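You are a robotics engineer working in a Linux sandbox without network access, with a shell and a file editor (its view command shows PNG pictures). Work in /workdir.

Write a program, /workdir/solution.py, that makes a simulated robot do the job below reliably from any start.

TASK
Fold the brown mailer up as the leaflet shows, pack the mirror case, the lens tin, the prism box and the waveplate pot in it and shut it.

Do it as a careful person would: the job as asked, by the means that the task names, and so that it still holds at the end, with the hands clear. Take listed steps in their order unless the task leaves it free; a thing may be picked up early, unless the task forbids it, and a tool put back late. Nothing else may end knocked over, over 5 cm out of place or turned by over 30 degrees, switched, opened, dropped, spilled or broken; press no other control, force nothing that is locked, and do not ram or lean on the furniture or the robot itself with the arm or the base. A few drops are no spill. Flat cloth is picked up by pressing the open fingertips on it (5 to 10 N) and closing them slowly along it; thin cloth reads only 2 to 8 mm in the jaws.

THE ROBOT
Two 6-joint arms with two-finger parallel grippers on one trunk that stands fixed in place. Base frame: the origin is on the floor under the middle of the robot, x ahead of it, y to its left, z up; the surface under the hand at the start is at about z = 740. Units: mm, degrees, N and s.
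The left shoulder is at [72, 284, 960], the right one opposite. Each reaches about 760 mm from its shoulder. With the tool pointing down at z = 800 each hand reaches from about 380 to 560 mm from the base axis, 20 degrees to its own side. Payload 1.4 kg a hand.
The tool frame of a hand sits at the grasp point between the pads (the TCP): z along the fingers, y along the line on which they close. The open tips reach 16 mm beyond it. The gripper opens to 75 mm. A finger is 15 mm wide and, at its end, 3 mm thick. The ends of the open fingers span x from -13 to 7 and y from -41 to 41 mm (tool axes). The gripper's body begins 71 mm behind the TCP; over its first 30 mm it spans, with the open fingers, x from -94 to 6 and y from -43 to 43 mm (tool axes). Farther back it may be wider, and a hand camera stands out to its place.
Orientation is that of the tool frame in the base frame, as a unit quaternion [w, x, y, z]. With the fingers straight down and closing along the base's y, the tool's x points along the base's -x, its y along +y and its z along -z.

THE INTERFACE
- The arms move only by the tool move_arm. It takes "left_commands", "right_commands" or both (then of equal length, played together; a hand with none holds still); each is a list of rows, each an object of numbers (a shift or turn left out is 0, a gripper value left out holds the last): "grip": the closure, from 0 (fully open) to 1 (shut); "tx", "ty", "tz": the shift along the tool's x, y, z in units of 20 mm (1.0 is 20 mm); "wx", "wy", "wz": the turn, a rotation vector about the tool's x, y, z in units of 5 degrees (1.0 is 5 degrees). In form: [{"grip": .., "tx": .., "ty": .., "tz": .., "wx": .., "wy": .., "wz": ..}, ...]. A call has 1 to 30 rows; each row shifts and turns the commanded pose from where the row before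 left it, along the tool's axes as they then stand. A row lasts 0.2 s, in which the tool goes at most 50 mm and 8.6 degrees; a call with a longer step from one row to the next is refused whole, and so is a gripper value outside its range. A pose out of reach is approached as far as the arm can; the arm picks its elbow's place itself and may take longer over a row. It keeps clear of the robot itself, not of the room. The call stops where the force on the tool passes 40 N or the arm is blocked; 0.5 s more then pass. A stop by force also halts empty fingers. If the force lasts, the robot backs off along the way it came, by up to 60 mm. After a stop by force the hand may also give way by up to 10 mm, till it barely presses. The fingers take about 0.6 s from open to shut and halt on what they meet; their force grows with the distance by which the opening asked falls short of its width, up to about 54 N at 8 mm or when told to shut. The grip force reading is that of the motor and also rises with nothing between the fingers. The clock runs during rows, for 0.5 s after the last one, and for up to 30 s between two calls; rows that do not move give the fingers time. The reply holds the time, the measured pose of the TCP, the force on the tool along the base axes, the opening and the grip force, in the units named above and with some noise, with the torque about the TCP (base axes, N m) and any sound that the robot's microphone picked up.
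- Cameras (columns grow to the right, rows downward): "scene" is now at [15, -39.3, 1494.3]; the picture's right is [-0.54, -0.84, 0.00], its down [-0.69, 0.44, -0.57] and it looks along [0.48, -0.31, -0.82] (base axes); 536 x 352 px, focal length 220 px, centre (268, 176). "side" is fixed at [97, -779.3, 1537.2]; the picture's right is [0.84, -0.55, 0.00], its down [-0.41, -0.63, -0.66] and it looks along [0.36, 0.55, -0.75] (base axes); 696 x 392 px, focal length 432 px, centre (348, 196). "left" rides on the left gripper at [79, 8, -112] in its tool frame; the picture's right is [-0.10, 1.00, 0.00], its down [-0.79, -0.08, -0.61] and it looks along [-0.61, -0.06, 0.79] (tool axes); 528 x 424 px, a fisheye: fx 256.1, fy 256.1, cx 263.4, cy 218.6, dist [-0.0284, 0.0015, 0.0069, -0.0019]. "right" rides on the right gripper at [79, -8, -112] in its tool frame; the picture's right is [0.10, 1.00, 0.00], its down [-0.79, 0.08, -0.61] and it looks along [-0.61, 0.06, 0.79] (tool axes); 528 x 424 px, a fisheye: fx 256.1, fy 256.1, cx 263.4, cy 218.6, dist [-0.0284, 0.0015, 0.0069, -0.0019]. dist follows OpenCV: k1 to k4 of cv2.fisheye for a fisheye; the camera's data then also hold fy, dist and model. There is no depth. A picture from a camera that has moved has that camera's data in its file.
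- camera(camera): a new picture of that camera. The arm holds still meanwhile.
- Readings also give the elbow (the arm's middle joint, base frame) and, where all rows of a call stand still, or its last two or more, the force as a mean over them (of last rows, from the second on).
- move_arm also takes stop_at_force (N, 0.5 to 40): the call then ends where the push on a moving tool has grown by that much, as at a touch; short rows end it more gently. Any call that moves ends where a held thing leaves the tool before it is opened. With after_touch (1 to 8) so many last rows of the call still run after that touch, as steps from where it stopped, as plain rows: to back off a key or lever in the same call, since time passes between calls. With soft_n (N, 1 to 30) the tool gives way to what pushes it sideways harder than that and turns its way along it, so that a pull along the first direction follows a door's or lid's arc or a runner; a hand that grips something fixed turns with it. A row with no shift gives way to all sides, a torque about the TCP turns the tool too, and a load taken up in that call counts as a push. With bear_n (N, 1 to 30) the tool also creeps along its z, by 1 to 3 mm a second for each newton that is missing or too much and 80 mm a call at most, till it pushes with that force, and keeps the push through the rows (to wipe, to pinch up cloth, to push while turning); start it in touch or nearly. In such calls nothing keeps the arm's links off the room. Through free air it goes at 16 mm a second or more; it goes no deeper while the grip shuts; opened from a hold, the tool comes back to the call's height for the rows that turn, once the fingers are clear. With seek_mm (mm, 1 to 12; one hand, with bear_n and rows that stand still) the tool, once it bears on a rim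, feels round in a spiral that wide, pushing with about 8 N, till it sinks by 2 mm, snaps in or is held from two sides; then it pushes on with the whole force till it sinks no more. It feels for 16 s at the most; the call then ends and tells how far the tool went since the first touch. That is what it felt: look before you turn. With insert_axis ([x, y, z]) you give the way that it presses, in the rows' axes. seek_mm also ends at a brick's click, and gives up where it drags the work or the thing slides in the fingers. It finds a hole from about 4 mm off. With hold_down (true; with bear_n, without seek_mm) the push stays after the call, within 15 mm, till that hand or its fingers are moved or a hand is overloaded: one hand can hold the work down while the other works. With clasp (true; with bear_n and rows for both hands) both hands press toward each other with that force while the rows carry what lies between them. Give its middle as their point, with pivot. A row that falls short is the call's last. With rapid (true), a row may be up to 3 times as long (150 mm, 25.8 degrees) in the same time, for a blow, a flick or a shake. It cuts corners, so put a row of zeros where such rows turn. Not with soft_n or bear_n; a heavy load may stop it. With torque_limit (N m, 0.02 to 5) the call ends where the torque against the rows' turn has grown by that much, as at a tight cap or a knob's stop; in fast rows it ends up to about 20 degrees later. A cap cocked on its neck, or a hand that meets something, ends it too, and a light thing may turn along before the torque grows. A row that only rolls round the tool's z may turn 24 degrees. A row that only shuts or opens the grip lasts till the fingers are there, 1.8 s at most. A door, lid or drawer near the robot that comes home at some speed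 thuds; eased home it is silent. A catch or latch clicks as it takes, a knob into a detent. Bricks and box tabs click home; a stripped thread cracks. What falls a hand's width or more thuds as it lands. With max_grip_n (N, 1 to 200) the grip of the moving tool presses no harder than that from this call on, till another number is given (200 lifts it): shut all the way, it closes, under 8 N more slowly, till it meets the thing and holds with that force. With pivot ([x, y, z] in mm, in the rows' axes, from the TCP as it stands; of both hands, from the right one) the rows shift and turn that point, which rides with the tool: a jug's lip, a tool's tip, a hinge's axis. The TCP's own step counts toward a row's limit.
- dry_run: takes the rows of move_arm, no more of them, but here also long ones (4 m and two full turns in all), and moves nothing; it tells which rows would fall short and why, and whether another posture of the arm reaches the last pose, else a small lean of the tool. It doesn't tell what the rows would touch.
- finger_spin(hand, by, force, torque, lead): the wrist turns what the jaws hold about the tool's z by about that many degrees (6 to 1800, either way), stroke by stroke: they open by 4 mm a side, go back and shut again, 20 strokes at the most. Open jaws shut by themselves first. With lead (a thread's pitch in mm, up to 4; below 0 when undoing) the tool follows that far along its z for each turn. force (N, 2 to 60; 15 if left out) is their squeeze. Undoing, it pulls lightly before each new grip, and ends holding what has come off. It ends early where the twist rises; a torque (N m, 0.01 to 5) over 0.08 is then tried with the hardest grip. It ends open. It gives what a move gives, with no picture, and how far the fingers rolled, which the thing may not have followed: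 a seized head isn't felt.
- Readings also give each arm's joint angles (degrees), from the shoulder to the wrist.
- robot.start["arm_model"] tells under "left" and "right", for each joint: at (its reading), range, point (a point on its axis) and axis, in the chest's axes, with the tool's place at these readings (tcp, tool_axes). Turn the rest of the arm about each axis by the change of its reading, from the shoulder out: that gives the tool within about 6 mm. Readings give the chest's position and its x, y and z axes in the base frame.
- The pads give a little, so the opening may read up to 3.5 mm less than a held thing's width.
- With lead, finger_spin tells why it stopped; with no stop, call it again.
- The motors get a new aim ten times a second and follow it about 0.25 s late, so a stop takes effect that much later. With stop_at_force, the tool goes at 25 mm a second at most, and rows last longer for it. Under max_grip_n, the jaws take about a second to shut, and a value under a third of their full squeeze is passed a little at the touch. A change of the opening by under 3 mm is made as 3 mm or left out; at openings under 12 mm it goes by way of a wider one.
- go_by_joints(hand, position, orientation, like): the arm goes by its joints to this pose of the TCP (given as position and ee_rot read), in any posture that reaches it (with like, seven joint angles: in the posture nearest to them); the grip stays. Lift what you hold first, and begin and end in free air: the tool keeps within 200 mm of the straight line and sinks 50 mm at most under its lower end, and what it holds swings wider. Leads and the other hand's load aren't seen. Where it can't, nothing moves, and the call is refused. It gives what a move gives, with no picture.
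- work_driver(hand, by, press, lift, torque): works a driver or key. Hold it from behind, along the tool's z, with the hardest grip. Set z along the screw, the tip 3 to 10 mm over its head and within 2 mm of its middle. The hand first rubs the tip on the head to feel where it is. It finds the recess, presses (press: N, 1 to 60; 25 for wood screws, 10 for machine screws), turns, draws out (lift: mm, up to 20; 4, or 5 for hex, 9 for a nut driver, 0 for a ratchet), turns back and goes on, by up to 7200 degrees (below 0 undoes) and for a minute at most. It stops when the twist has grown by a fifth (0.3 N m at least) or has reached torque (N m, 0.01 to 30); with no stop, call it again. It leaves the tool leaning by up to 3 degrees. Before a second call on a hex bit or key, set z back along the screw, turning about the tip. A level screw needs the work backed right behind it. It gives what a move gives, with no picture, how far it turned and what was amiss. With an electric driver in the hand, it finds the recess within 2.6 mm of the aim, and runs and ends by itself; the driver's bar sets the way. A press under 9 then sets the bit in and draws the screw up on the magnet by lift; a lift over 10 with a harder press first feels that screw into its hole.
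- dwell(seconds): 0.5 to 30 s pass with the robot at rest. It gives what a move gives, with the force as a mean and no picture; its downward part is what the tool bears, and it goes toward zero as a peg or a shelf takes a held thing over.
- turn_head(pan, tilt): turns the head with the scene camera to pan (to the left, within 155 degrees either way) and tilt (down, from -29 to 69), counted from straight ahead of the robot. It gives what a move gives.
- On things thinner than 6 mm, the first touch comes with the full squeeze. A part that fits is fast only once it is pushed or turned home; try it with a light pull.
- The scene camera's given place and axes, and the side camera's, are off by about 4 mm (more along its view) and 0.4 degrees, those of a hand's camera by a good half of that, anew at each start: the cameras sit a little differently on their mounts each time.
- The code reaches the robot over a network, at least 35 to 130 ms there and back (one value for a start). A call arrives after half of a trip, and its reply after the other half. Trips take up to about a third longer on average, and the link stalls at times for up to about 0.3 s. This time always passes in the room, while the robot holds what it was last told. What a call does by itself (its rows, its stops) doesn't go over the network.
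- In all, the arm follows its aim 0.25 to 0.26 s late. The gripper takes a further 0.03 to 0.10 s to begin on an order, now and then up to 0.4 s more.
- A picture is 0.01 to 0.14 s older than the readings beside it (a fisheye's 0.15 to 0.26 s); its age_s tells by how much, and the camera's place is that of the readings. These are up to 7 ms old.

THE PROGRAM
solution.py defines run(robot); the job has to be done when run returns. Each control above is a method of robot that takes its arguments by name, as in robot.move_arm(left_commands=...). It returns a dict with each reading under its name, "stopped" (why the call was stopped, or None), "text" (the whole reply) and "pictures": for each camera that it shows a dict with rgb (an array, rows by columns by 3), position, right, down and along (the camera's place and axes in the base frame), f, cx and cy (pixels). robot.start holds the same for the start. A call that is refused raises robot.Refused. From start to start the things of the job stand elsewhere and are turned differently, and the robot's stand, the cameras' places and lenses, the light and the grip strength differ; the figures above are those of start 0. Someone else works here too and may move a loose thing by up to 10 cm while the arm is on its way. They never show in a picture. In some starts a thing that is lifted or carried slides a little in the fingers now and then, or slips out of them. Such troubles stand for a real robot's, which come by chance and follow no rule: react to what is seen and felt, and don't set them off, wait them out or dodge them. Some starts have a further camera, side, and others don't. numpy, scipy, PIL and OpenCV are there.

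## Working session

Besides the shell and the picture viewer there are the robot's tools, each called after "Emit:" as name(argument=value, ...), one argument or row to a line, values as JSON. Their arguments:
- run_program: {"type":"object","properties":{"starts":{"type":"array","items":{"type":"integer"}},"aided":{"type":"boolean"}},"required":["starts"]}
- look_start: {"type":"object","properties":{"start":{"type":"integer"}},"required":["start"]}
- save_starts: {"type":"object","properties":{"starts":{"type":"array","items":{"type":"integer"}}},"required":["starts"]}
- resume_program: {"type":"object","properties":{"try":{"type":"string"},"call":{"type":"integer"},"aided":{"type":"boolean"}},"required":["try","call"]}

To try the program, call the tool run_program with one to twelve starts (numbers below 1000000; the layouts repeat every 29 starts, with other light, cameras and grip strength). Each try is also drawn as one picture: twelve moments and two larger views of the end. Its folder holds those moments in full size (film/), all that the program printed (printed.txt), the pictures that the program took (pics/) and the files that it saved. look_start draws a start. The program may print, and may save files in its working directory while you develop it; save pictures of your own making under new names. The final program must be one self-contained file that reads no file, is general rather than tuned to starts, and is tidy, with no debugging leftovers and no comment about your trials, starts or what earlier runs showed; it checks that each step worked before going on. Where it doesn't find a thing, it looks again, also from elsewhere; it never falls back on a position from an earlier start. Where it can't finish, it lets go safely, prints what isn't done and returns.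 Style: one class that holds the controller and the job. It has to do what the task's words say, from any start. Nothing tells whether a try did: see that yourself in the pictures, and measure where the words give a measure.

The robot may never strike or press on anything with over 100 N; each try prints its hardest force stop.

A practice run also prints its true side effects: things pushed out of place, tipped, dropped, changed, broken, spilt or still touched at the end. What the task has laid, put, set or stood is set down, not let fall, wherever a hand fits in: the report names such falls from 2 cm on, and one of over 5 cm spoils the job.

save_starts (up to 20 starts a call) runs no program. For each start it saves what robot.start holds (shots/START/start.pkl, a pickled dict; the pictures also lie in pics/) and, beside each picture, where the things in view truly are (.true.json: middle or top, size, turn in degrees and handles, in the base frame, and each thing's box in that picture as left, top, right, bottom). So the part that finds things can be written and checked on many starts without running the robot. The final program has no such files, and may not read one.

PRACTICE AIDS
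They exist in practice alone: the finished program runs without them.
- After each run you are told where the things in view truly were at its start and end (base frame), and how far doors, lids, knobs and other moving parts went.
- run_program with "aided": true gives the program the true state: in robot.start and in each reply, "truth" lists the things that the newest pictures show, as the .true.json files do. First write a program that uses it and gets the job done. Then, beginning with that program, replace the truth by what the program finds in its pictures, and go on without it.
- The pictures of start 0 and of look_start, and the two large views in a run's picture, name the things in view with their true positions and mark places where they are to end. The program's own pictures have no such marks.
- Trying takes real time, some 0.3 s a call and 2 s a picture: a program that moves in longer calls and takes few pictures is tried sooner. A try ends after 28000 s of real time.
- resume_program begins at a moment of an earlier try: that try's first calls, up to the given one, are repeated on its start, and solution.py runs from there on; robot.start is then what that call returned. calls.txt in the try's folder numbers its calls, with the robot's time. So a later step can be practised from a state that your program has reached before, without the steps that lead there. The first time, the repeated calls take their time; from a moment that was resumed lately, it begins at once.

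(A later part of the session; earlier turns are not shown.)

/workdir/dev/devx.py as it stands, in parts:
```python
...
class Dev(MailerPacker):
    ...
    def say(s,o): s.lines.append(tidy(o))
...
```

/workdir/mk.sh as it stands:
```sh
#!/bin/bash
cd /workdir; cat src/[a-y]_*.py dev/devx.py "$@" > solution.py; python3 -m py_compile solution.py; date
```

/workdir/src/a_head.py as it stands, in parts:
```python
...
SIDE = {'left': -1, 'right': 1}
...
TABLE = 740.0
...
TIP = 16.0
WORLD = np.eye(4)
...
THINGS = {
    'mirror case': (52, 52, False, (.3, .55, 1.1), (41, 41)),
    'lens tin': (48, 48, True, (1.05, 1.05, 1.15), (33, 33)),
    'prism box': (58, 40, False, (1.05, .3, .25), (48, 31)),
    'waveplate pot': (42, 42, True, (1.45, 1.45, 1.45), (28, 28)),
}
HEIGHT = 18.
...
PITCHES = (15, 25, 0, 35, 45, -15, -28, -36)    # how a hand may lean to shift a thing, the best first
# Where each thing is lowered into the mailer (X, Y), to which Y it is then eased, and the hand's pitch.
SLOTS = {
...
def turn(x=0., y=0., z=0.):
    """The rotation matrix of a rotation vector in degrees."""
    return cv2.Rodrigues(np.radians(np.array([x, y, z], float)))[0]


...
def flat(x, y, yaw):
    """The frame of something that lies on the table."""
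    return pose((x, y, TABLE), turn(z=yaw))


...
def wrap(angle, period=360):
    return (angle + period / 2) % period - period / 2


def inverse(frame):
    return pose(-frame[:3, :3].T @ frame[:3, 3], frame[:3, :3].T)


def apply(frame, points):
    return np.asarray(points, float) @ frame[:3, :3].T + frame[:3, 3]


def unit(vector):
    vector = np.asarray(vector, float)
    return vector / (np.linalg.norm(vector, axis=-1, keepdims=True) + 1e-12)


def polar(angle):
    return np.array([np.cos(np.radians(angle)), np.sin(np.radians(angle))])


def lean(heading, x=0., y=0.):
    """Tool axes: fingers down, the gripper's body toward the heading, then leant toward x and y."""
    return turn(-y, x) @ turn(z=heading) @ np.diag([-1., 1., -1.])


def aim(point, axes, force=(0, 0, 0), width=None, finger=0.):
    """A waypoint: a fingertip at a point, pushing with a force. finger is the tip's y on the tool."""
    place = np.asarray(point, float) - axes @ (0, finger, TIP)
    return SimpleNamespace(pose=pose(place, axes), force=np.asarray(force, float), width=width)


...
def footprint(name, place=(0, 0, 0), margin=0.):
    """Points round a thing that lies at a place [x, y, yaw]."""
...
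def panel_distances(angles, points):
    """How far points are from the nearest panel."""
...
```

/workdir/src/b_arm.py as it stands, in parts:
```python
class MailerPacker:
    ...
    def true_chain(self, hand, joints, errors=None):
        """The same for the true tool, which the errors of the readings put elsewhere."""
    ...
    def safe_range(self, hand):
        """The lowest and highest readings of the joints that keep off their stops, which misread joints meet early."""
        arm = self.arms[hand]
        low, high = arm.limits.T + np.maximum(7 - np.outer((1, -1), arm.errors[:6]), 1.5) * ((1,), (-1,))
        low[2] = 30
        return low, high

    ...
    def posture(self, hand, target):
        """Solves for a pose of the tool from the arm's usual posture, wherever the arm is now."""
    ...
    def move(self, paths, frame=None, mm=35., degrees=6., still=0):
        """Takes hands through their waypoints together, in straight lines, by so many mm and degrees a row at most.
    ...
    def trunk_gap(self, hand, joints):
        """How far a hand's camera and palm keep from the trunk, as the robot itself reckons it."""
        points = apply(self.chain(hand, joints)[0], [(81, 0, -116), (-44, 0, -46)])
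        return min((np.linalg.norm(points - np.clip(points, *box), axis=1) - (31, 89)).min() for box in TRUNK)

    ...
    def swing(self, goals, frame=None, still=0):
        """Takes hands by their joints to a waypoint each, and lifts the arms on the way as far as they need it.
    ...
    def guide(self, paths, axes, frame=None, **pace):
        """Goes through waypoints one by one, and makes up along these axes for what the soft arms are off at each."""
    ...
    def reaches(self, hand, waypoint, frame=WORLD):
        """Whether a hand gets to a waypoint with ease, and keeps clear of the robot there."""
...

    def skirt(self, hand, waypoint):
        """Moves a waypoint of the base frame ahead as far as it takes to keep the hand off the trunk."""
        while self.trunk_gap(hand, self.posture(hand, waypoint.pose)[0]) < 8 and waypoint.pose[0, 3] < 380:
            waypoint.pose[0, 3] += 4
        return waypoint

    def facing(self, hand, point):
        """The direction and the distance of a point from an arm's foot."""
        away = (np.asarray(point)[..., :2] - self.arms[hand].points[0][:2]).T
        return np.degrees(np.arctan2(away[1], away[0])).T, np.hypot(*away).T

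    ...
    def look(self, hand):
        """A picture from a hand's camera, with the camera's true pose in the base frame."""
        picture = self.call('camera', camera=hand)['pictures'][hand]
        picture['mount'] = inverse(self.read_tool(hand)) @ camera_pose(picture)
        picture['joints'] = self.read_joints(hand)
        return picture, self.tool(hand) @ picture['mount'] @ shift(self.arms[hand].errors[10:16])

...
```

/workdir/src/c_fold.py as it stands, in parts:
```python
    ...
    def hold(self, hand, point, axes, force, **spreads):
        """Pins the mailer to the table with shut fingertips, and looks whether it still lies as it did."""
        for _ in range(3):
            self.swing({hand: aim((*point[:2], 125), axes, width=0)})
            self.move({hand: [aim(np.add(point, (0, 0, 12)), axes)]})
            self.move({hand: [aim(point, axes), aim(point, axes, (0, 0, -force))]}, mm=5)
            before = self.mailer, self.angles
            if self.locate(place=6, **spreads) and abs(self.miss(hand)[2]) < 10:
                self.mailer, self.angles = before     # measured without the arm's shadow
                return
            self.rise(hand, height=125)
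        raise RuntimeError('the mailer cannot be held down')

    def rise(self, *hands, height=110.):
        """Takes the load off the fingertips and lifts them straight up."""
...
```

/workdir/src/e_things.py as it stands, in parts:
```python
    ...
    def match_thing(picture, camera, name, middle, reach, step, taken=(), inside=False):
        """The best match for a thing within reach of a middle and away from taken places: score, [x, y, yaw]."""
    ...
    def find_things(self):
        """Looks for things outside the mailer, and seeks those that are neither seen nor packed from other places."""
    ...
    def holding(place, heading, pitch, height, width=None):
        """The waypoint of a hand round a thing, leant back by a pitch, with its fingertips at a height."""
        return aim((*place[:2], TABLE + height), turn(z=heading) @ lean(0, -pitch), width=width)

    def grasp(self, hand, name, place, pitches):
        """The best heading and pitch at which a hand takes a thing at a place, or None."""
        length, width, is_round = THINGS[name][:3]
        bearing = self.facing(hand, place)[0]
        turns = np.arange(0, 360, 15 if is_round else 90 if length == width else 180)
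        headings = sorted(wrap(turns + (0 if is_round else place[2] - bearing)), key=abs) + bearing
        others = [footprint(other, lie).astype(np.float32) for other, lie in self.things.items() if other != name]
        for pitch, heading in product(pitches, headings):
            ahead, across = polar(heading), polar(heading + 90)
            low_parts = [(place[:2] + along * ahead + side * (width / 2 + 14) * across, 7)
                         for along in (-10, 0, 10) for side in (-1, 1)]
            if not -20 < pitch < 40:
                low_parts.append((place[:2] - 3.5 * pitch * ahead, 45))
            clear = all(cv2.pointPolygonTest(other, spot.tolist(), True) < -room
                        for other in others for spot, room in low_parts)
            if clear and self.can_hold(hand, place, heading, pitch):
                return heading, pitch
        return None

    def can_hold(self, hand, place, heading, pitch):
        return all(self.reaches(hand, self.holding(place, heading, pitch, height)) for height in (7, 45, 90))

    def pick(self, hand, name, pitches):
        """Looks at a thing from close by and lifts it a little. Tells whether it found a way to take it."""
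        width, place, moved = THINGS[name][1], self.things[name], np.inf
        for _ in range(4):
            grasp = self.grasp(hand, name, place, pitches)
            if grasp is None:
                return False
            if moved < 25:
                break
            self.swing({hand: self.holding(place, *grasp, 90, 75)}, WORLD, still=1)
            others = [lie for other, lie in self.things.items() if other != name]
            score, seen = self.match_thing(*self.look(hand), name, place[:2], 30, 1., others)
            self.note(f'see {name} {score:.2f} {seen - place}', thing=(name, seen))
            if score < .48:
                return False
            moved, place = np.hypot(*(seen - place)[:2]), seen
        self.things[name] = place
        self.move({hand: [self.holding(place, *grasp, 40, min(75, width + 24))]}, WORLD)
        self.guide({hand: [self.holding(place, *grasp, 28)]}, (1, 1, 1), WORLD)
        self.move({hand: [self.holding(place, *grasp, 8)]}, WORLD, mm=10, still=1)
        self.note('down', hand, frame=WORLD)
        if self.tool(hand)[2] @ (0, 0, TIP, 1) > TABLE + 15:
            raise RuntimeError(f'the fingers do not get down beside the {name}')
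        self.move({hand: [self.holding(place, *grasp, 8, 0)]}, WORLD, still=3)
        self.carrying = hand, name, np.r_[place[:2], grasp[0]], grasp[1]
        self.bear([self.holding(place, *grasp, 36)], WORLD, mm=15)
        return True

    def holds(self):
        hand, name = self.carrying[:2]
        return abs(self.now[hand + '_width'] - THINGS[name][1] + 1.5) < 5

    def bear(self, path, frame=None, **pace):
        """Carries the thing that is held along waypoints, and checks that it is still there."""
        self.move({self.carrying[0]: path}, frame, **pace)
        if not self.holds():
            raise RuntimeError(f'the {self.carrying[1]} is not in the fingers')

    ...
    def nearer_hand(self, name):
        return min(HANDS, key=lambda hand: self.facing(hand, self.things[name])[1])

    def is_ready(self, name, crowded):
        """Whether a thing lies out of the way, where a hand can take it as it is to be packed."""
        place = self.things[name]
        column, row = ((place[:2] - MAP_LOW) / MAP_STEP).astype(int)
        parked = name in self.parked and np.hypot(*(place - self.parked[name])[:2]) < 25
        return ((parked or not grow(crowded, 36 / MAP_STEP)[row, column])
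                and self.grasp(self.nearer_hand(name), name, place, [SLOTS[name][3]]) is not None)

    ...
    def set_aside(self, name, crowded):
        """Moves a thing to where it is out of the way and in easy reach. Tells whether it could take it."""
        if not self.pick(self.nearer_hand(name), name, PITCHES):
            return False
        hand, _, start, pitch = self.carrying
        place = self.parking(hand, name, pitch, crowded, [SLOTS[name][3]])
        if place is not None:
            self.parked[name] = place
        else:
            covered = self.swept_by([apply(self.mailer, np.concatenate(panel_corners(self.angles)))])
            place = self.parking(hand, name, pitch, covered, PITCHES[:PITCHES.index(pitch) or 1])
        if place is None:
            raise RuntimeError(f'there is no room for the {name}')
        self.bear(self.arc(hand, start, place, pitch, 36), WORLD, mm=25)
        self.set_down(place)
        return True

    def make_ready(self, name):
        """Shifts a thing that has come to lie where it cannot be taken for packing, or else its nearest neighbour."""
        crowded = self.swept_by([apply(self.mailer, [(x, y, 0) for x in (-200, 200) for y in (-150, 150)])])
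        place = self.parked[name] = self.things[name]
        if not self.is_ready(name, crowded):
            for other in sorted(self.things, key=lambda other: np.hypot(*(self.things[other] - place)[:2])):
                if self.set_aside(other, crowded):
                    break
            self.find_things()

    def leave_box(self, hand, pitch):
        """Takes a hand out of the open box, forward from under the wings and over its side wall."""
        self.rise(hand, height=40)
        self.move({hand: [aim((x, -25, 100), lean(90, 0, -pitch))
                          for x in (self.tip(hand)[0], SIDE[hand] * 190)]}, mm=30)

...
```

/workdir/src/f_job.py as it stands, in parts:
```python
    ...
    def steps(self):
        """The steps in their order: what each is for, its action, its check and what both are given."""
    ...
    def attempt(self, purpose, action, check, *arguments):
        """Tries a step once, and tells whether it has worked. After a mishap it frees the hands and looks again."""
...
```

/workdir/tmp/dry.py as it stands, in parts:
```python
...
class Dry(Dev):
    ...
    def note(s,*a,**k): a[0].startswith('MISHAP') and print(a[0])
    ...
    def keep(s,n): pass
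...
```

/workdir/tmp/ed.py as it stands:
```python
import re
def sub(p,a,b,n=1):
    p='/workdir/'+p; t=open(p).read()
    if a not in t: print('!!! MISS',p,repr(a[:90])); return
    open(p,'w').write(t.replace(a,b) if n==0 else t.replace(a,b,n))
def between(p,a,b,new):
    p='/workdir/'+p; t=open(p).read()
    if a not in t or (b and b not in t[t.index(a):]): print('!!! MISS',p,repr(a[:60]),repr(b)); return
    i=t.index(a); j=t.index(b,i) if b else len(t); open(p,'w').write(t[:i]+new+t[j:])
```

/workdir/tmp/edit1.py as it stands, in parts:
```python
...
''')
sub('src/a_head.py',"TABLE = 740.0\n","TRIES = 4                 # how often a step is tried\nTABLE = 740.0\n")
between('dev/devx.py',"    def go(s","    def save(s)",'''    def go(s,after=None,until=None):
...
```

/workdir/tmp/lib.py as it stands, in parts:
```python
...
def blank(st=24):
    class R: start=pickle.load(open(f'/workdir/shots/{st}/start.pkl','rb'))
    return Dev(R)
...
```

```bash
cd /workdir && grep -n "reaches(\|can_hold\|\.grasp(\|spheres(" src/*.py; grep -n "def straighten" -A16 src/c_fold.py; grep -n "def shut_lid" -A62 src/c_fold.py; ls runs | tail -12; ls runs/*/15.pkl
```

```text
src/b_arm.py:185:    def spheres(self, hand, joints):
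src/b_arm.py:205:        spheres = np.array([self.spheres(hand, joints) for joints in postures])
src/b_arm.py:225:            other = self.spheres(OTHER[hand], self.arms[OTHER[hand]].joints)
src/b_arm.py:306:    def reaches(self, hand, waypoint, frame=WORLD):
src/d_see.py:18:            for *point, radius in self.spheres(hand, self.read_joints(hand)):
src/e_things.py:87:            if clear and self.can_hold(hand, place, heading, pitch):
src/e_things.py:91:    def can_hold(self, hand, place, heading, pitch):
src/e_things.py:92:        return all(self.reaches(hand, self.holding(place, heading, pitch, height)) for height in (7, 45, 90))
src/e_things.py:98:            grasp = self.grasp(hand, name, place, pitches)
src/e_things.py:184:                and self.grasp(self.nearer_hand(name), name, place, [SLOTS[name][3]]) is not None)
src/e_things.py:197:            if self.can_hold(hand, place, place[2], pitch) and self.grasp(hand, name, place, pitches):
327:    def straighten(self):
328-        """Brings the box back to the table's middle if it has strayed, and lets go of its front wall."""
329-        if self.holder or not self.lies_at(UPRIGHT, 16, 5):
330-            self.carry(self.holder or self.first, UPRIGHT)
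331-            self.locate(lid=4, left_wing=5, right_wing=5)
332-
333-    def hold_wall(self, holder):
334-        """Pins the mailer by the top of a side wall, clear of the lid's way."""
335-        self.hold(holder, (-102.5, -3, 68), lean(90, -30, -5), 24, lid=2)
336-
337-    def fold_wing(self, worker):
338-        """Overfolds a wing of the upright lid, so that it springs back to just past square."""
339-        def pushing(angle, heading, x, y, push, behind=4.):
340-            cos, sin = polar(angle)
341-            point = (96.6 + 36 * cos + behind * sin, 68 - 2.5 * push * cos - 36 * sin + behind * cos, 111)
342-            return aim(point, lean(heading, x, y), (-push * sin, -push * cos, 0), 0)
343-
385:    def shut_lid(self, worker):
386-        """Draws the lid down with one fingertip, while the other keeps the tuck flap folded till it is inside."""
387-        def hooking(lid, inset, out, tilt, width, push=0., behind=1.5, squeeze=0.):
388-            point, normal, along = swept((0, 68, 64.5), (0, 1, 0), 90 + lid, 129.6 - inset, behind)
389-            axes = turn(tilt) @ lean(180, out)
390-            return aim(point - 7 * axes[:, 0], axes, push * normal - squeeze * along, width, -width / 2)
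391-
392-        def spanning(lid, tuck, push, squeeze):
393-            ahead, below = 42 * polar(tuck)
394-            rise = np.degrees(np.arcsin(below / 52))
395-            return hooking(lid, 52 * polar(rise)[0] - ahead, 25, lid - 90 + rise, 52, push, squeeze=squeeze)
396-
397-        if self.angles['lid'] < 15:
398-            self.straighten()
399-        worker, holder = self.assign(worker)
400-        self.hold_wall(holder)
401-        self.swing({worker: aim((200, 60, 280), lean(150, 40, 0), width=75)})
402-        self.move({worker: [hooking(-22, -45, 45, 0, 75, behind=12), hooking(-22, 12, 45, 0, 75, behind=12)]})
403-        self.guide({worker: [hooking(*row) for row in (
404-            (-5, 16, 40, 0, 75, 1), (20, 16, 32, -5, 75, 1.8), (46, 15, 27, -12, 75, 1.8), (46, 15, 27, -12, 52, 1.8))]
405-            + [spanning(*row) for row in (
406-                (47, 75, 1.5, 2.5), (49, 95, 1.2, 4), (52, 110, 1.2, 5), (62, 112, 1.2, 5), (71, 108, 1.5, 5))]},
407-            (0, 1, 1), mm=8, degrees=4)
408-        for row in ((75, 46, 25, 14, 56, 2.5), (79, 46, 25, 0, 75, 2.8), (87, 46, 25, -5, 75, 4)):
409-            self.move({worker: [hooking(*row)]}, mm=8, degrees=4)
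410-            self.note('hooking', worker)
411-        self.rise(worker, holder, height=140)
412-        self.home(holder)
413-        self.press_lid(worker)
414-        self.home(worker)
415-
416-    def press_lid(self, worker):
417-        def pressing(y, height, force=0.):
418-            return aim((0, y, height), lean(150, 15, -5), (0, 0, -force), 0)
419-
420-        self.swing({worker: pressing(-40, 160)})
421-        self.move({worker: [pressing(-45, 100, 3), pressing(-50, 68, 5), pressing(-50, 68, 8)]}, mm=8, still=2)
422-        self.note('pressed', worker)
423-        self.rise(worker, height=140)
089_start320
089_start321
089_start322
089_start323
089_start324
089_start325
089_start326
089_start327
089_start328
089_start329
090_start319
090_start327
runs/062_start12/15.pkl
runs/062_start2/15.pkl
runs/064_start2/15.pkl
runs/064_start3/15.pkl
runs/070_start1/15.pkl
runs/070_start10/15.pkl
runs/070_start11/15.pkl
runs/070_start21/15.pkl
runs/070_start4/15.pkl
runs/070_start5/15.pkl
runs/070_start6/15.pkl
runs/070_start8/15.pkl
runs/070_start9/15.pkl
runs/073_start13/15.pkl
runs/073_start14/15.pkl
runs/073_start15/15.pkl
runs/073_start16/15.pkl
runs/073_start17/15.pkl
runs/073_start18/15.pkl
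runs/073_start19/15.pkl
runs/073_start20/15.pkl
runs/073_start22/15.pkl
runs/073_start23/15.pkl
runs/074_start54/15.pkl
runs/074_start55/15.pkl
runs/074_start56/15.pkl
runs/074_start57/15.pkl
runs/074_start58/15.pkl
runs/074_start60/15.pkl
runs/074_start61/15.pkl
runs/074_start62/15.pkl
runs/074_start65/15.pkl
runs/074_start66/15.pkl
runs/075_start30/15.pkl
runs/075_start34/15.pkl
runs/075_start35/15.pkl
runs/075_start38/15.pkl
runs/075_start39/15.pkl
runs/075_start40/15.pkl
runs/075_start41/15.pkl
runs/075_start42/15.pkl
runs/081_start108/15.pkl
runs/081_start200/15.pkl
runs/081_start201/15.pkl
runs/081_start203/15.pkl
runs/081_start204/15.pkl
runs/081_start205/15.pkl
runs/081_start206/15.pkl
runs/081_start207/15.pkl
runs/081_start208/15.pkl
runs/083_start209/15.pkl
runs/083_start213/15.pkl
runs/083_start214/15.pkl
runs/083_start215/15.pkl
runs/083_start216/15.pkl
runs/086_start217/15.pkl
runs/086_start218/15.pkl
runs/086_start219/15.pkl
runs/086_start220/15.pkl
runs/086_start221/15.pkl
runs/086_start222/15.pkl
runs/086_start223/15.pkl
```

```bash
cd /workdir && cat > tmp/e1.py <<'EOF'
exec(open('/workdir/tmp/ed.py').read())
B,E='src/b_arm.py','src/e_things.py'
sub(B,'''    def spheres(self, hand, joints):
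        """Spheres [x, y, z, radius] that together hold an arm at these joints."""
        tool, points, directions = self.true_chain(hand, joints)
        half = self.arms[hand].width / 2
''','''    def spheres(self, hand, joints, width=None):
        """Spheres [x, y, z, radius] that together hold an arm at these joints."""
        tool, points, directions = self.true_chain(hand, joints)
        half = (self.arms[hand].width if width is None else width) / 2
''')
between(B,'    def reaches(self','    def skirt(self','''    def reaches(self, hand, waypoint):
        """Whether a hand gets to a waypoint of the base frame with ease, clear of the robot and of the mailer."""
        joints, miss = self.posture(hand, waypoint.pose)
        low, high = self.safe_range(hand)
        wrist = apply(waypoint.pose, (-44, 0, -250)) - self.arms[hand].points[0]
        if miss > .5 or (joints < low + 3).any() or (joints > high - 3).any() or np.hypot(*wrist[:2]) < 190:
            return False
        spheres = self.spheres(hand, joints, waypoint.width)
        card = panel_distances(self.angles, apply(inverse(self.mailer), spheres[:, :3])) - spheres[:, 3]
        return self.trunk_gap(hand, joints) > 4 and card.min() > -4

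''')
between(E,'    def grasp(self','        self.move({hand: [self.holding(place, *grasp, 40','''    def grasp(self, hand, name, place, pitches):
        """The best stance (place, heading and pitch) in which a hand takes a thing that lies at a place, or None."""
        length, width, is_round = THINGS[name][:3]
        bearing = self.facing(hand, place)[0]
        turns = np.arange(0, 360, 15 if is_round else 90 if length == width else 180)
        headings = sorted(wrap(turns + (0 if is_round else place[2] - bearing)), key=abs) + bearing
        others = [footprint(other, lie).astype(np.float32) for other, lie in self.things.items() if other != name]
        for pitch, heading in product(pitches, headings):
            ahead, across = polar(heading), polar(heading + 90)
            low_parts = [(place[:2] + along * ahead + side * (width / 2 + 14) * across, 7)
                         for along in (-10, 0, 10) for side in (-1, 1)]
            if not -20 < pitch < 40:
                low_parts.append((place[:2] - 3.5 * pitch * ahead, 45))
            clear = all(cv2.pointPolygonTest(other, spot.tolist(), True) < -room
                        for other in others for spot, room in low_parts)
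            if clear and self.can_hold(hand, place, heading, pitch):
                return place, heading, pitch
        return None

    def can_hold(self, hand, place, heading, pitch):
        return all(self.reaches(hand, self.holding(place, heading, pitch, height, 75)) for height in (7, 45, 90))

    def close_in(self, hand, name, plan):
        """Looks at a thing from close by. Gives the stance that plan finds for where it is seen, or None."""
        moved = np.inf
        for _ in range(4):
            place = self.things[name]
            stance = plan(place)
            if stance is None or moved < 25:
                return stance
            self.swing({hand: self.holding(*stance, 90, 75)}, WORLD, still=1)
            others = [lie for other, lie in self.things.items() if other != name]
            score, seen = self.match_thing(*self.look(hand), name, place[:2], 30, 1., others)
            self.note(f'see {name} {score:.2f} {seen - place}', thing=(name, seen))
            if score < .48:
                break
            moved, self.things[name] = np.hypot(*(seen - place)[:2]), seen
        return None

    def pick(self, hand, name, pitches):
        """Lifts a thing a little. Tells whether it found a way to take it."""
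        stance = self.close_in(hand, name, lambda place: self.grasp(hand, name, place, pitches))
        if stance is None:
            return False
        place, heading, pitch = stance
''')
between(E,'        self.move({hand: [self.holding(place, *grasp, 40','    def holds(self','''        self.move({hand: [self.holding(*stance, 40, min(75, THINGS[name][1] + 24))]}, WORLD)
        self.guide({hand: [self.holding(*stance, 28)]}, (1, 1, 1), WORLD)
        self.move({hand: [self.holding(*stance, 8)]}, WORLD, mm=10, still=1)
        self.note('down', hand, frame=WORLD)
        if self.tool(hand)[2] @ (0, 0, TIP, 1) > TABLE + 15:
            raise RuntimeError(f'the fingers do not get down beside the {name}')
        self.move({hand: [self.holding(*stance, 8, 0)]}, WORLD, still=3)
        self.carrying = hand, name, np.r_[place[:2], heading], pitch
        self.bear([self.holding(*stance, 36)], WORLD, mm=15)
        return True

    def way_out(self, hand, name, place):
        """The shift over the table that takes a thing toward easy reach, and not against others or the mailer."""
        shifts = DRAW * polar(np.arange(0, 360, 15)).T
        tracks = place[:2] + np.multiply.outer((.3, .65, 1), shifts)
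        walls = panel_distances(self.angles, apply(inverse(self.mailer), np.dstack([tracks, np.full((3, 24), TABLE)])))
        gaps = [walls + 40, *(np.linalg.norm(tracks - lie[:2], axis=-1) for other, lie in self.things.items()
                              if other != name)]
        costs = np.hypot(*(tracks[-1] - (380, -SIDE[hand] * 400)).T) + np.maximum(85 - np.array(gaps), 0).sum((0, 1))
        return shifts[costs.argmin()]

    def touch(self, hand, name, place):
        """The best stance in which shut fingertips reach a thing's top and can draw it out, or None."""
        way, bearing = self.way_out(hand, name, place), self.facing(hand, place)[0]
        for lead, pitch, twist in product((0, 4, 8), PITCHES, sorted(range(-160, 180, 20), key=abs)):
            start = place[:2] + lead * unit(way)
            if all(self.reaches(hand, self.holding(point, bearing + twist, pitch, height, width))
                   for point, height, width in ((start, HEIGHT, 0), (start + way, HEIGHT, 0), (start, 90, 75))):
                return start, bearing + twist, pitch
        return None

    def draw_out(self, hand, name, press=4.):
        """Slides a thing that cannot be taken where it lies, by its top. Tells whether it could reach it."""
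        def touching(point, height=0., force=(0, 0, 0)):
            return aim((*point, TABLE + HEIGHT + height), turn(z=heading) @ lean(0, -pitch), force, 0)

        stance = self.close_in(hand, name, lambda place: self.touch(hand, name, place))
        if stance is None:
            return False
        (start, heading, pitch), way = stance, self.way_out(hand, name, self.things[name])
        down, pull = (0, 0, -press), (*press / 2 * unit(way), -press)
        self.move({hand: [touching(start, 60)]}, WORLD, still=3)
        self.guide({hand: [touching(start, 14)]}, (1, 1, 1), WORLD, mm=15)
        self.move({hand: [touching(start), touching(start, 0, down), touching(start, 0, pull)]}, WORLD, mm=5)
        self.note('on top', hand, frame=WORLD, thing=(name, start))
        self.move({hand: [touching(start + way, 0, pull), touching(start + way, 0, down)]}, WORLD, mm=10, still=1)
        self.note('drawn', hand, frame=WORLD, thing=(name, start + way))
        self.rise(hand, height=90)
        return True

''')
sub(E,'''        """Moves a thing to where it is out of the way and in easy reach. Tells whether it could take it."""
        if not self.pick(self.nearer_hand(name), name, PITCHES):
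            return False
        hand, _, start, pitch = self.carrying
''','''        """Moves a thing to where it is out of the way and in easy reach. Tells whether it could move it."""
        hand = self.nearer_hand(name)
        if not self.pick(hand, name, PITCHES):
            return self.draw_out(hand, name)
        start, pitch = self.carrying[2:]
''')
between(E,'        place = self.parked[name] = self.things[name]','    def leave_box','''        for _ in range(3):
            place = self.parked[name] = self.things.get(name)
            if place is None or self.is_ready(name, crowded):
                return
            for other in sorted(self.things, key=lambda other: np.hypot(*(self.things[other] - place)[:2])):
                if self.set_aside(other, crowded):
                    break
            self.find_things()

''')
sub('src/a_head.py',"# Where each thing is lowered","DRAW = 70.                # how far a thing is slid at a time\n# Where each thing is lowered")
EOF
python3 tmp/e1.py; cat > tmp/t1.py <<'EOF'
exec(open('/workdir/tmp/lib.py').read())
import time
s=blank(8)
s.mailer=flat(450,50,0)
for p in [(192,-333,-9),(181,-322,-15),(178,-200,0),(178,0,0),(180,300,0),(185,-420,0),(720,-400,0),(760,-400,0),(600,-750,0)]:
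    p=np.array(p,float); s.things={'prism box':p}; h=s.nearer_hand('prism box'); t=time.time()
    g=s.grasp(h,'prism box',p,PITCHES); t1=time.time()
    print(p,h,g,s.way_out(h,'prism box',p),s.touch(h,'prism box',p),round(t1-t,2),round(time.time()-t1,2))
EOF
python3 tmp/t1.py
```

```text
[ 192. -333.   -9.] right (array([ 192., -333.,   -9.]), np.float64(-8.999999999999993), -28) [ 67.6 -18.1] (array([ 192., -333.]), np.float64(-14.077088785914064), -28) 0.04 0.24
[ 181. -322.  -15.] right (array([ 181., -322.,  -15.]), np.float64(-15.000000000000007), -36) [ 67.6 -18.1] (array([ 181., -322.]), np.float64(-10.350676416426673), -36) 0.06 0.31
[ 178. -200.    0.] right (array([ 178., -200.,    0.]), np.float64(1.4210854715202004e-14), -36) [ 49.5 -49.5] (array([ 178., -200.]), np.float64(0.2515913392841327), -36) 0.04 0.28
[178.   0.   0.] right (array([178.,   0.,   0.]), np.float64(0.0), -36) [ -0. -70.] None 0.03 0.84
[180. 300.   0.] left (array([180., 300.,   0.]), np.float64(-1.3988810110276972e-14), -36) [60.6 35. ] (array([180., 300.]), np.float64(-0.04774647187515746), -36) 0.05 0.33
[ 185. -420.    0.] right (array([ 185., -420.,    0.]), np.float64(-7.105427357601002e-15), -28) [70.  0.] (array([ 185., -420.]), np.float64(-23.85470450478457), -28) 0.03 0.23
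[ 720. -400.    0.] right (array([ 720., -400.,    0.]), np.float64(0.0), 45) [-70.   0.] (array([ 720., -400.]), np.float64(-8.624134352383436), 45) 0.04 0.28
[ 760. -400.    0.] right None [-70.   0.] None 0.09 2.42
[ 600. -750.    0.] right None [-35.   60.6] None 0.1 2.42
```

```bash
cd /workdir && cat runs/090_start327/notes.txt | cut -c1-220 | head -60; cat > dev/dragtest.py <<'EOF'
class Drag(Dev):
    pass
def job(robot):
    global D
    D=d=Drag(robot)
    for k in range(3):
        st=d.steps()[k]
        for n in range(2):
            if d.attempt(*st): break
            d.say(f'RETRY {st[0]} #{d.calls}')
        else: raise RuntimeError('could not '+st[0])
        d.keep(k)
    for name in THINGS:
        d.find_things()
        d.say(f'DRAW {name} {d.things[name]} '+str(d.draw_out(d.nearer_hand(name),name)))
    d.find_things()
    for name in THINGS: d.note(name,thing=(name,d.things[name]))
EOF
./mk.sh dev/dragtest.py
```

```text
 fit 0.96 #6 d=2,-4,1
 fit 0.96 #27 d=2,-4,1
cal [array([-0.1, 0 , 0.3, 0.5, -0.1, 2.3]), array([-0.4, -0.2, 0.4, 4 , -1.2, 0.3])] eye [0.3 1.7 -3 -0.1 0.1 -0.4] gauge [-1.8 0.6 -0.2]
 fit 0.97 #29 d=0,-0,0
== state 0 find the blank call 29
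things {'mirr': 0.85, 'wave': 0.84, 'lens': 0.79, 'pris': 0.46} #33 d=0,-0,0
things {'pris': 0.5} #35 d=0,-0,0
things {'pris': 0.44} #40 d=0,-0,0
things {'pris': 0.77} #44 d=0,-0,0
see mirror case 0.83 [0 0.2 0.4] #49 d=0,-0,0 true-est [0.1 -0.4] z749 yaw -118 tilt 0
guide [1 1 1] #51 d=0,-0,0 | l [-307 142 27] e[0 -2 -1] F[-1 -1 1] w74.9
down #52 d=0,-0,0 | l [243 230 747] e[-1 -1 -1] F[0 0 0] w74.9
things {'wave': 0.84, 'mirr': 0.82, 'lens': 0.79, 'pris': 0.46} #64 d=0,-0,0
things {'pris': 0.51} #66 d=0,-0,0
things {'pris': 0.45} #71 d=0,-0,0
things {'pris': 0.77} #75 d=0,-0,0
see prism box 0.69 [-0.3 -5 2.5] #79 d=0,-0,0 true-est [-2.8 2.6] z749 yaw -9 tilt 0
guide [2 0 0] #81 d=0,-0,0 | r [139 -208 27] e[-2 -2 -1] F[-1 0 1] w64.4
down #82 d=0,-0,0 | r [189 -334 748] e[-3 1 0] F[0 -2 1] w64.4
things {'wave': 0.85, 'pris': 0.84, 'mirr': 0.82, 'lens': 0.79} #94 d=0,-0,0
see prism box 0.80 [2.4 -1.2 0.5] #96 d=0,-0,0 true-est [-4.2 1.3] z749 yaw -15 tilt 0
guide [1 0 0] #98 d=0,-0,0 | r [198 -153 27] e[-1 -1 -1] F[0 0 0] w64.0
down #99 d=0,-0,0 | r [269 -354 748] e[0 0 0] F[-1 0 1] w64.0
things {'wave': 0.84, 'mirr': 0.82, 'pris': 0.8, 'lens': 0.8} #111 d=0,-0,0
see lens tin 0.70 [-1 -0.9 -1.4] #113 d=0,-0,0 true-est [0.5 0.2] z749 yaw 110 tilt 0
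guide [0 0 1] #115 d=0,-0,0 | l [-191 246 26] e[0 -1 -2] F[0 0 0] w71.8
down #116 d=0,-0,0 | l [392 189 748] e[0 -1 0] F[1 1 1] w71.8
MISHAP clear the table: the lens tin is not in the fingers #118 d=0,-0,0
 fit 0.97 #133 d=0,0,0
RETRY clear the table #133
ABORT #133 RuntimeError('could not clear the table') 
end #135 d=0,0,0
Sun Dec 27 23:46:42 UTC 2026
```

Emit:
run_program(
  starts=[327,319,5],
  aided=true,
)

```text
start 327: the program ran to its end; ended at 391 s after 224 calls; force stops 0; side effects: none; picture: runs/091_start327/film.png
truly, at the start (base frame, mm): brown mailer middle [291.0, -105.0, 741.0], turned -57.0 degrees; mirror case middle [245.0, 230.0, 749.0], turned -118.0 degrees; brown mailer inside top [294.0, -103.0, 743.0], turned -57.0 degrees; lens tin middle [394.0, 190.0, 749.0], turned 110.0 degrees; prism box middle [192.0, -333.0, 749.0], turned -9.0 degrees; waveplate pot middle [306.0, -447.0, 749.0], turned 104.0 degrees; brown mailer left back ear middle [299.0, 61.0, 741.0], turned to 0.0 degrees (shut 90.0, open 0.0); brown mailer left outer wall middle [215.0, 13.0, 741.0], turned to 0.0 degrees (shut 90.0, open 0.0); brown mailer left wall top middle [196.0, 42.0, 741.0], turned to 0.0 degrees (shut 90.0, open 0.0); brown mailer back wall middle [373.0, -52.0, 741.0], turned to -0.0 degrees (shut 90.0, open 0.0); brown mailer left inner wall middle [177.0, 71.0, 741.0], turned to 0.0 degrees (shut 90.0, open 0.0); brown mailer right outer wall middle [366.0, -223.0, 741.0], turned to 0.0 degrees (shut 90.0, open 0.0); brown mailer right front ear middle [282.0, -271.0, 741.0], turned to -0.0 degrees (shut 90.0, open 0.0); brown mailer right wall top middle [385.0, -252.0, 741.0], turned to 0.0 degrees (shut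 90.0, open 0.0); brown mailer left front ear middle [136.0, -44.0, 741.0], turned to -0.0 degrees (shut 90.0, open 0.0); brown mailer left lid wing middle [390.0, 103.0, 741.0], turned to 0.0 degrees (shut 90.0, open 0.0)
truly, at the end (base frame, mm): brown mailer middle [385.0, -39.0, 742.0], turned -14.0 degrees; mirror case middle [379.0, 379.0, 749.0], turned -154.0 degrees; brown mailer inside top [386.0, -36.0, 743.0], turned -14.0 degrees; lens tin middle [408.0, 452.0, 749.0], turned 143.0 degrees; prism box middle [334.0, -365.0, 749.0], turned -16.0 degrees; waveplate pot middle [372.0, -448.0, 749.0], turned 103.0 degrees; brown mailer left lid wing middle [314.0, 179.0, 742.0], turned to 0.1 degrees (shut 90.0, open 0.0); brown mailer tuck flap middle [453.0, 240.0, 742.0], turned to 0.1 degrees (shut 90.0, open 0.0); brown mailer front wall middle [362.0, -134.0, 742.0], turned to 0.0 degrees (shut 90.0, open 0.0); brown mailer left front ear middle [232.0, -102.0, 742.0], turned to 0.2 degrees (shut 90.0, open 0.0); brown mailer lid middle [431.0, 150.0, 741.0], turned to 0.0 degrees (shut 90.0, open 0.0)
truly, parts that move: brown mailer left back ear turns from 90 (shut) to 0 (open) degrees: 0 at the start, 0 to 0.1 on the way, 0.1 at the end; brown mailer left outer wall turns from 90 (shut) to 0 (open) degrees: 0 at the start, 0 to 0 on the way, 0 at the end; brown mailer left wall top turns from 90 (shut) to 0 (open) degrees: 0 at the start, 0 to 0 on the way, 0 at the end; brown mailer back wall turns from 90 (shut) to 0 (open) degrees: -0 at the start, -0 to -0 on the way, -0 at the end; brown mailer left inner wall turns from 90 (shut) to 0 (open) degrees: 0 at the start, 0 to 0 on the way, -0 at the end; brown mailer right outer wall turns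 from 90 (shut) to 0 (open) degrees: 0 at the start, 0 to 0 on the way, 0 at the end; brown mailer right front ear turns from 90 (shut) to 0 (open) degrees: -0 at the start, -0 to 0.1 on the way, 0.1 at the end; brown mailer right wall top turns from 90 (shut) to 0 (open) degrees: 0 at the start, 0 to 0.3 on the way, 0.2 at the end
DONE 224

start 319: the program ran to its end; ended at 311 s after 177 calls; force stops 0; side effects: none; picture: runs/091_start319/film.png
truly, at the start (base frame, mm): brown mailer middle [538.0, -261.0, 741.0], turned 85.0 degrees; mirror case middle [512.0, 135.0, 749.0], turned -21.0 degrees; brown mailer inside top [534.0, -261.0, 743.0], turned 85.0 degrees; lens tin middle [360.0, 123.0, 749.0], turned -129.0 degrees; prism box middle [263.0, -500.0, 749.0], turned 87.0 degrees; waveplate pot middle [402.0, -554.0, 749.0], turned -146.0 degrees; brown mailer left lid wing middle [331.0, -363.0, 741.0], turned to 0.0 degrees (shut 90.0, open 0.0); brown mailer lid middle [344.0, -243.0, 741.0], turned to 0.0 degrees (shut 90.0, open 0.0); brown mailer tuck flap middle [252.0, -234.0, 741.0], turned to -0.0 degrees (shut 90.0, open 0.0); brown mailer right lid wing middle [354.0, -122.0, 741.0], turned to 0.0 degrees (shut 90.0, open 0.0); brown mailer left back ear middle [429.0, -386.0, 741.0], turned to 0.0 degrees (shut 90.0, open 0.0); brown mailer back wall middle [440.0, -252.0, 741.0], turned to -0.0 degrees (shut 90.0, open 0.0); brown mailer right back ear middle [454.0, -118.0, 741.0], turned to 0.0 degrees (shut 90.0, open 0.0); brown mailer left outer wall middle [524.0, -401.0, 741.0], turned to 0.0 degrees (shut 90.0, open 0.0); brown mailer left wall top middle [521.0, -435.0, 741.0], turned to 0.0 degrees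 (shut 90.0, open 0.0); brown mailer left inner wall middle [518.0, -469.0, 741.0], turned to 0.0 degrees (shut 90.0, open 0.0)
truly, at the end (base frame, mm): brown mailer middle [391.0, -45.0, 742.0], turned -9.0 degrees; mirror case middle [423.0, 366.0, 749.0], turned 16.0 degrees; brown mailer inside top [391.0, -41.0, 743.0], turned -9.0 degrees; lens tin middle [321.0, 389.0, 749.0], turned -76.0 degrees; prism box middle [315.0, -451.0, 749.0], turned 87.0 degrees; waveplate pot middle [356.0, -481.0, 749.0], turned -121.0 degrees; brown mailer tuck flap middle [438.0, 239.0, 742.0], turned to 0.2 degrees (shut 90.0, open 0.0); brown mailer left lid wing middle [304.0, 169.0, 742.0], turned to 0.2 degrees (shut 90.0, open 0.0); brown mailer left front ear middle [242.0, -118.0, 742.0], turned to 0.1 degrees (shut 90.0, open 0.0); brown mailer front wall middle [375.0, -141.0, 742.0], turned to -0.0 degrees (shut 90.0, open 0.0); brown mailer lid middle [423.0, 147.0, 742.0], turned to 0.0 degrees (shut 90.0, open 0.0)
truly, parts that move: brown mailer left lid wing turns from 90 (shut) to 0 (open) degrees: 0 at the start, 0 to 0.2 on the way, 0.2 at the end; brown mailer lid turns from 90 (shut) to 0 (open) degrees: 0 at the start, 0 to 0 on the way, 0 at the end; brown mailer tuck flap turns from 90 (shut) to 0 (open) degrees: -0 at the start, -0 to 0.2 on the way, 0.2 at the end; brown mailer right lid wing turns from 90 (shut) to 0 (open) degrees: 0 at the start, 0 to 0.2 on the way, 0.2 at the end; brown mailer left back ear turns from 90 (shut) to 0 (open) degrees: 0 at the start, 0 to 0.2 on the way, 0.2 at the end; brown mailer back wall turns from 90 (shut) to 0 (open) degrees: -0 at the start, -0 to -0 on the way, -0 at the end; brown mailer right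 back ear turns from 90 (shut) to 0 (open) degrees: 0 at the start, 0 to 0.3 on the way, 0.3 at the end; brown mailer left outer wall turns from 90 (shut) to 0 (open) degrees: 0 at the start, 0 to 0 on the way, 0 at the end
DONE 177

start 5: the program ran to its end; ended at 327 s after 188 calls; force stops 0; side effects: none; picture: runs/091_start5/film.png
truly, at the start (base frame, mm): brown mailer middle [532.0, -169.0, 741.0], turned 129.0 degrees; mirror case middle [449.0, 212.0, 749.0], turned -101.0 degrees; brown mailer inside top [529.0, -171.0, 743.0], turned 129.0 degrees; lens tin middle [414.0, 131.0, 749.0], turned 52.0 degrees; prism box middle [355.0, -576.0, 749.0], turned 11.0 degrees; waveplate pot middle [317.0, -497.0, 749.0], turned -130.0 degrees; brown mailer lid middle [381.0, -290.0, 741.0], turned to 0.0 degrees (shut 90.0, open 0.0); brown mailer tuck flap middle [308.0, -349.0, 741.0], turned to -0.0 degrees (shut 90.0, open 0.0); brown mailer right lid wing middle [304.0, -197.0, 741.0], turned to 0.0 degrees (shut 90.0, open 0.0); brown mailer back wall middle [456.0, -230.0, 741.0], turned to -0.0 degrees (shut 90.0, open 0.0); brown mailer right inner wall middle [402.0, -6.0, 741.0], turned to 0.0 degrees (shut 90.0, open 0.0); brown mailer left lid wing middle [455.0, -386.0, 741.0], turned to 0.0 degrees (shut 90.0, open 0.0); brown mailer right wall top middle [423.0, -32.0, 741.0], turned to 0.0 degrees (shut 90.0, open 0.0); brown mailer right back ear middle [373.0, -124.0, 741.0], turned to 0.0 degrees (shut 90.0, open 0.0); brown mailer right outer wall middle [445.0, -60.0, 741.0], turned to 0.0 degrees (shut 90.0, open 0.0); brown mailer left back ear middle [541.0, -335.0, 741.0], turned to 0.0 degrees (shut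 90.0, open 0.0)
truly, at the end (base frame, mm): brown mailer middle [404.0, 42.0, 742.0], turned -169.0 degrees; mirror case middle [389.0, 396.0, 749.0], turned -76.0 degrees; brown mailer inside top [405.0, 38.0, 743.0], turned -169.0 degrees; lens tin middle [483.0, 315.0, 749.0], turned 74.0 degrees; prism box middle [405.0, -528.0, 749.0], turned 11.0 degrees; waveplate pot middle [348.0, -443.0, 749.0], turned -133.0 degrees; brown mailer right lid wing middle [325.0, -174.0, 742.0], turned to 0.2 degrees (shut 90.0, open 0.0); brown mailer tuck flap middle [461.0, -240.0, 742.0], turned to 0.2 degrees (shut 90.0, open 0.0); brown mailer right front ear middle [253.0, 110.0, 742.0], turned to 0.1 degrees (shut 90.0, open 0.0); brown mailer front wall middle [385.0, 137.0, 742.0], turned to 0.0 degrees (shut 90.0, open 0.0)
truly, parts that move: brown mailer lid turns from 90 (shut) to 0 (open) degrees: 0 at the start, -0.1 to 0 on the way, 0 at the end; brown mailer tuck flap turns from 90 (shut) to 0 (open) degrees: -0 at the start, -0 to 0.2 on the way, 0.2 at the end; brown mailer right lid wing turns from 90 (shut) to 0 (open) degrees: 0 at the start, 0 to 0.2 on the way, 0.2 at the end; brown mailer back wall turns from 90 (shut) to 0 (open) degrees: -0 at the start, -0 to -0 on the way, -0 at the end; brown mailer right inner wall turns from 90 (shut) to 0 (open) degrees: 0 at the start, 0 to 0.1 on the way, 0.1 at the end; brown mailer left lid wing turns from 90 (shut) to 0 (open) degrees: 0 at the start, 0 to 0.1 on the way, 0.1 at the end; brown mailer right wall top turns from 90 (shut) to 0 (open) degrees: 0 at the start, 0 to 0.1 on the way, 0.1 at the end; brown mailer right back ear turns from 90 (shut) to 0 (open) degrees: 0 at the start, 0 to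 0.1 on the way, 0.1 at the end
DONE 188
```

```bash
cd /workdir; for s in 327 319 5; do echo == $s; grep -E "on top|drawn|DRAW|MISHAP|!|>>|RETRY" runs/091_start$s/notes.txt | cut -c1-200; done
```

```text
== 327
on top #185 d=-0,-0,0 true-est [-3 -0.3] z749 yaw -154 tilt 0 | l [363 446 760] e[2 -1 2] F[-1 3 7] w0.0
drawn #186 d=-0,-0,0 true-est [-3.6 -0.6] z749 yaw -154 tilt 0 | l [380 378 759] e[1 -1 1] F[0 0 4] w0.0
DRAW mirror case [361.1 447.7 26.7] True
on top #196 d=-0,-0,0 true-est [-3 0] z749 yaw 143 tilt 0 | l [470 420 760] e[2 2 2] F[0 -2 6] w0.0
drawn #197 d=-0,-0,0 true-est [-4.6 -1.5] z749 yaw 143 tilt 0 | l [407 452 759] e[0 -1 1] F[0 -1 6] w0.0
DRAW lens tin [469.6 419.2 52.3] True
on top #207 d=-0,-0,0 true-est [-1 -1] z749 yaw -17 tilt 0 | r [396 -397 760] e[-1 2 2] F[0 0 8] w0.0
drawn #208 d=-0,-0,0 true-est [-0.6 -2.5] z749 yaw -16 tilt 0 | r [334 -362 760] e[-2 1 2] F[1 0 6] w0.0
DRAW prism box [394.6 -400.9 161.9] True
on top #218 d=-0,-0,0 true-est [3 -3.1] z749 yaw 104 tilt 0 | r [308 -445 760] e[1 1 2] F[-3 1 6] w0.0
drawn #219 d=-0,-0,0 true-est [-2 -3.5] z749 yaw 103 tilt 0 | r [376 -447 761] e[-1 -2 3] F[-1 0 6] w0.0
DRAW waveplate pot [303.9 -446.6 18.7] True
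== 319
on top #138 d=0,0,0 true-est [1.7 -0.2] z749 yaw 16 tilt 0 | l [478 416 761] e[2 0 3] F[1 1 7] w0.0
drawn #139 d=0,0,0 true-est [-1.2 -0.2] z749 yaw 16 tilt 0 | l [426 365 760] e[-1 -1 2] F[0 -1 5] w0.0
DRAW mirror case [474.7 416.8 17.9] True
on top #149 d=0,0,0 true-est [2.2 0.5] z749 yaw -76 tilt 0 | l [378 438 760] e[2 0 2] F[2 1 8] w0.0
drawn #150 d=0,0,0 true-est [-2.7 1.4] z749 yaw -76 tilt 0 | l [323 388 759] e[-3 -1 1] F[0 0 7] w0.0
DRAW lens tin [375.3 439.5 14.6] True
on top #160 d=0,0,0 true-est [-4.1 3.1] z749 yaw 87 tilt 0 | r [263 -502 762] e[0 0 4] F[-2 -2 10] w0.0
drawn #161 d=0,0,0 true-est [-1.2 2.2] z749 yaw 87 tilt 0 | r [314 -453 761] e[2 -1 3] F[-1 1 5] w0.0
DRAW prism box [260.6 -501.7 87.8] True
on top #171 d=0,0,0 true-est [-37.4 54.5] z749 yaw -136 tilt 0 | r [389 -536 744] e[-13 18 -14] F[-1 -1 0] w0.0
drawn #172 d=0,0,0 true-est [-51.2 3.6] z749 yaw -121 tilt 0 | r [389 -475 746] e[-13 9 -12] F[0 0 0] w0.0
DRAW waveplate pot [399.4 -554.8 40.3] True
== 5
on top #149 d=-0,0,0 true-est [-4.1 -0.4] z749 yaw -76 tilt 0 | l [461 400 761] e[1 1 3] F[2 0 6] w0.0
drawn #150 d=-0,0,0 true-est [-4.1 -2.7] z749 yaw -76 tilt 0 | l [390 398 760] e[0 -1 2] F[1 0 6] w0.0
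DRAW mirror case [460.6 400.9 15.5] True
on top #160 d=-0,0,0 true-est [-6 2.7] z749 yaw 75 tilt 0 | l [534 269 762] e[0 1 4] F[1 0 6] w0.0
drawn #161 d=-0,0,0 true-est [-3.7 -1 ] z749 yaw 74 tilt 0 | l [485 316 761] e[1 -1 3] F[2 0 5] w0.0
DRAW lens tin [533.5 268.5 74.9] True
on top #171 d=-0,0,0 true-est [4.2 0.4] z749 yaw 12 tilt 0 | r [356 -576 762] e[2 0 4] F[-3 -1 7] w0.0
drawn #172 d=-0,0,0 true-est [3.5 -0.8] z749 yaw 11 tilt 0 | r [406 -529 762] e[2 -2 4] F[-2 1 5] w0.0
DRAW prism box [352.8 -577 11.8] True
on top #182 d=-0,0,0 true-est [4 -2.8] z749 yaw -130 tilt 0 | r [315 -494 761] e[0 0 3] F[-2 0 7] w0.0
drawn #183 d=-0,0,0 true-est [-0.3 -9.2] z749 yaw -134 tilt 0 | r [349 -436 761] e[0 -3 3] F[0 -1 7] w0.0
DRAW waveplate pot [314.1 -496.7 61.7] True
```

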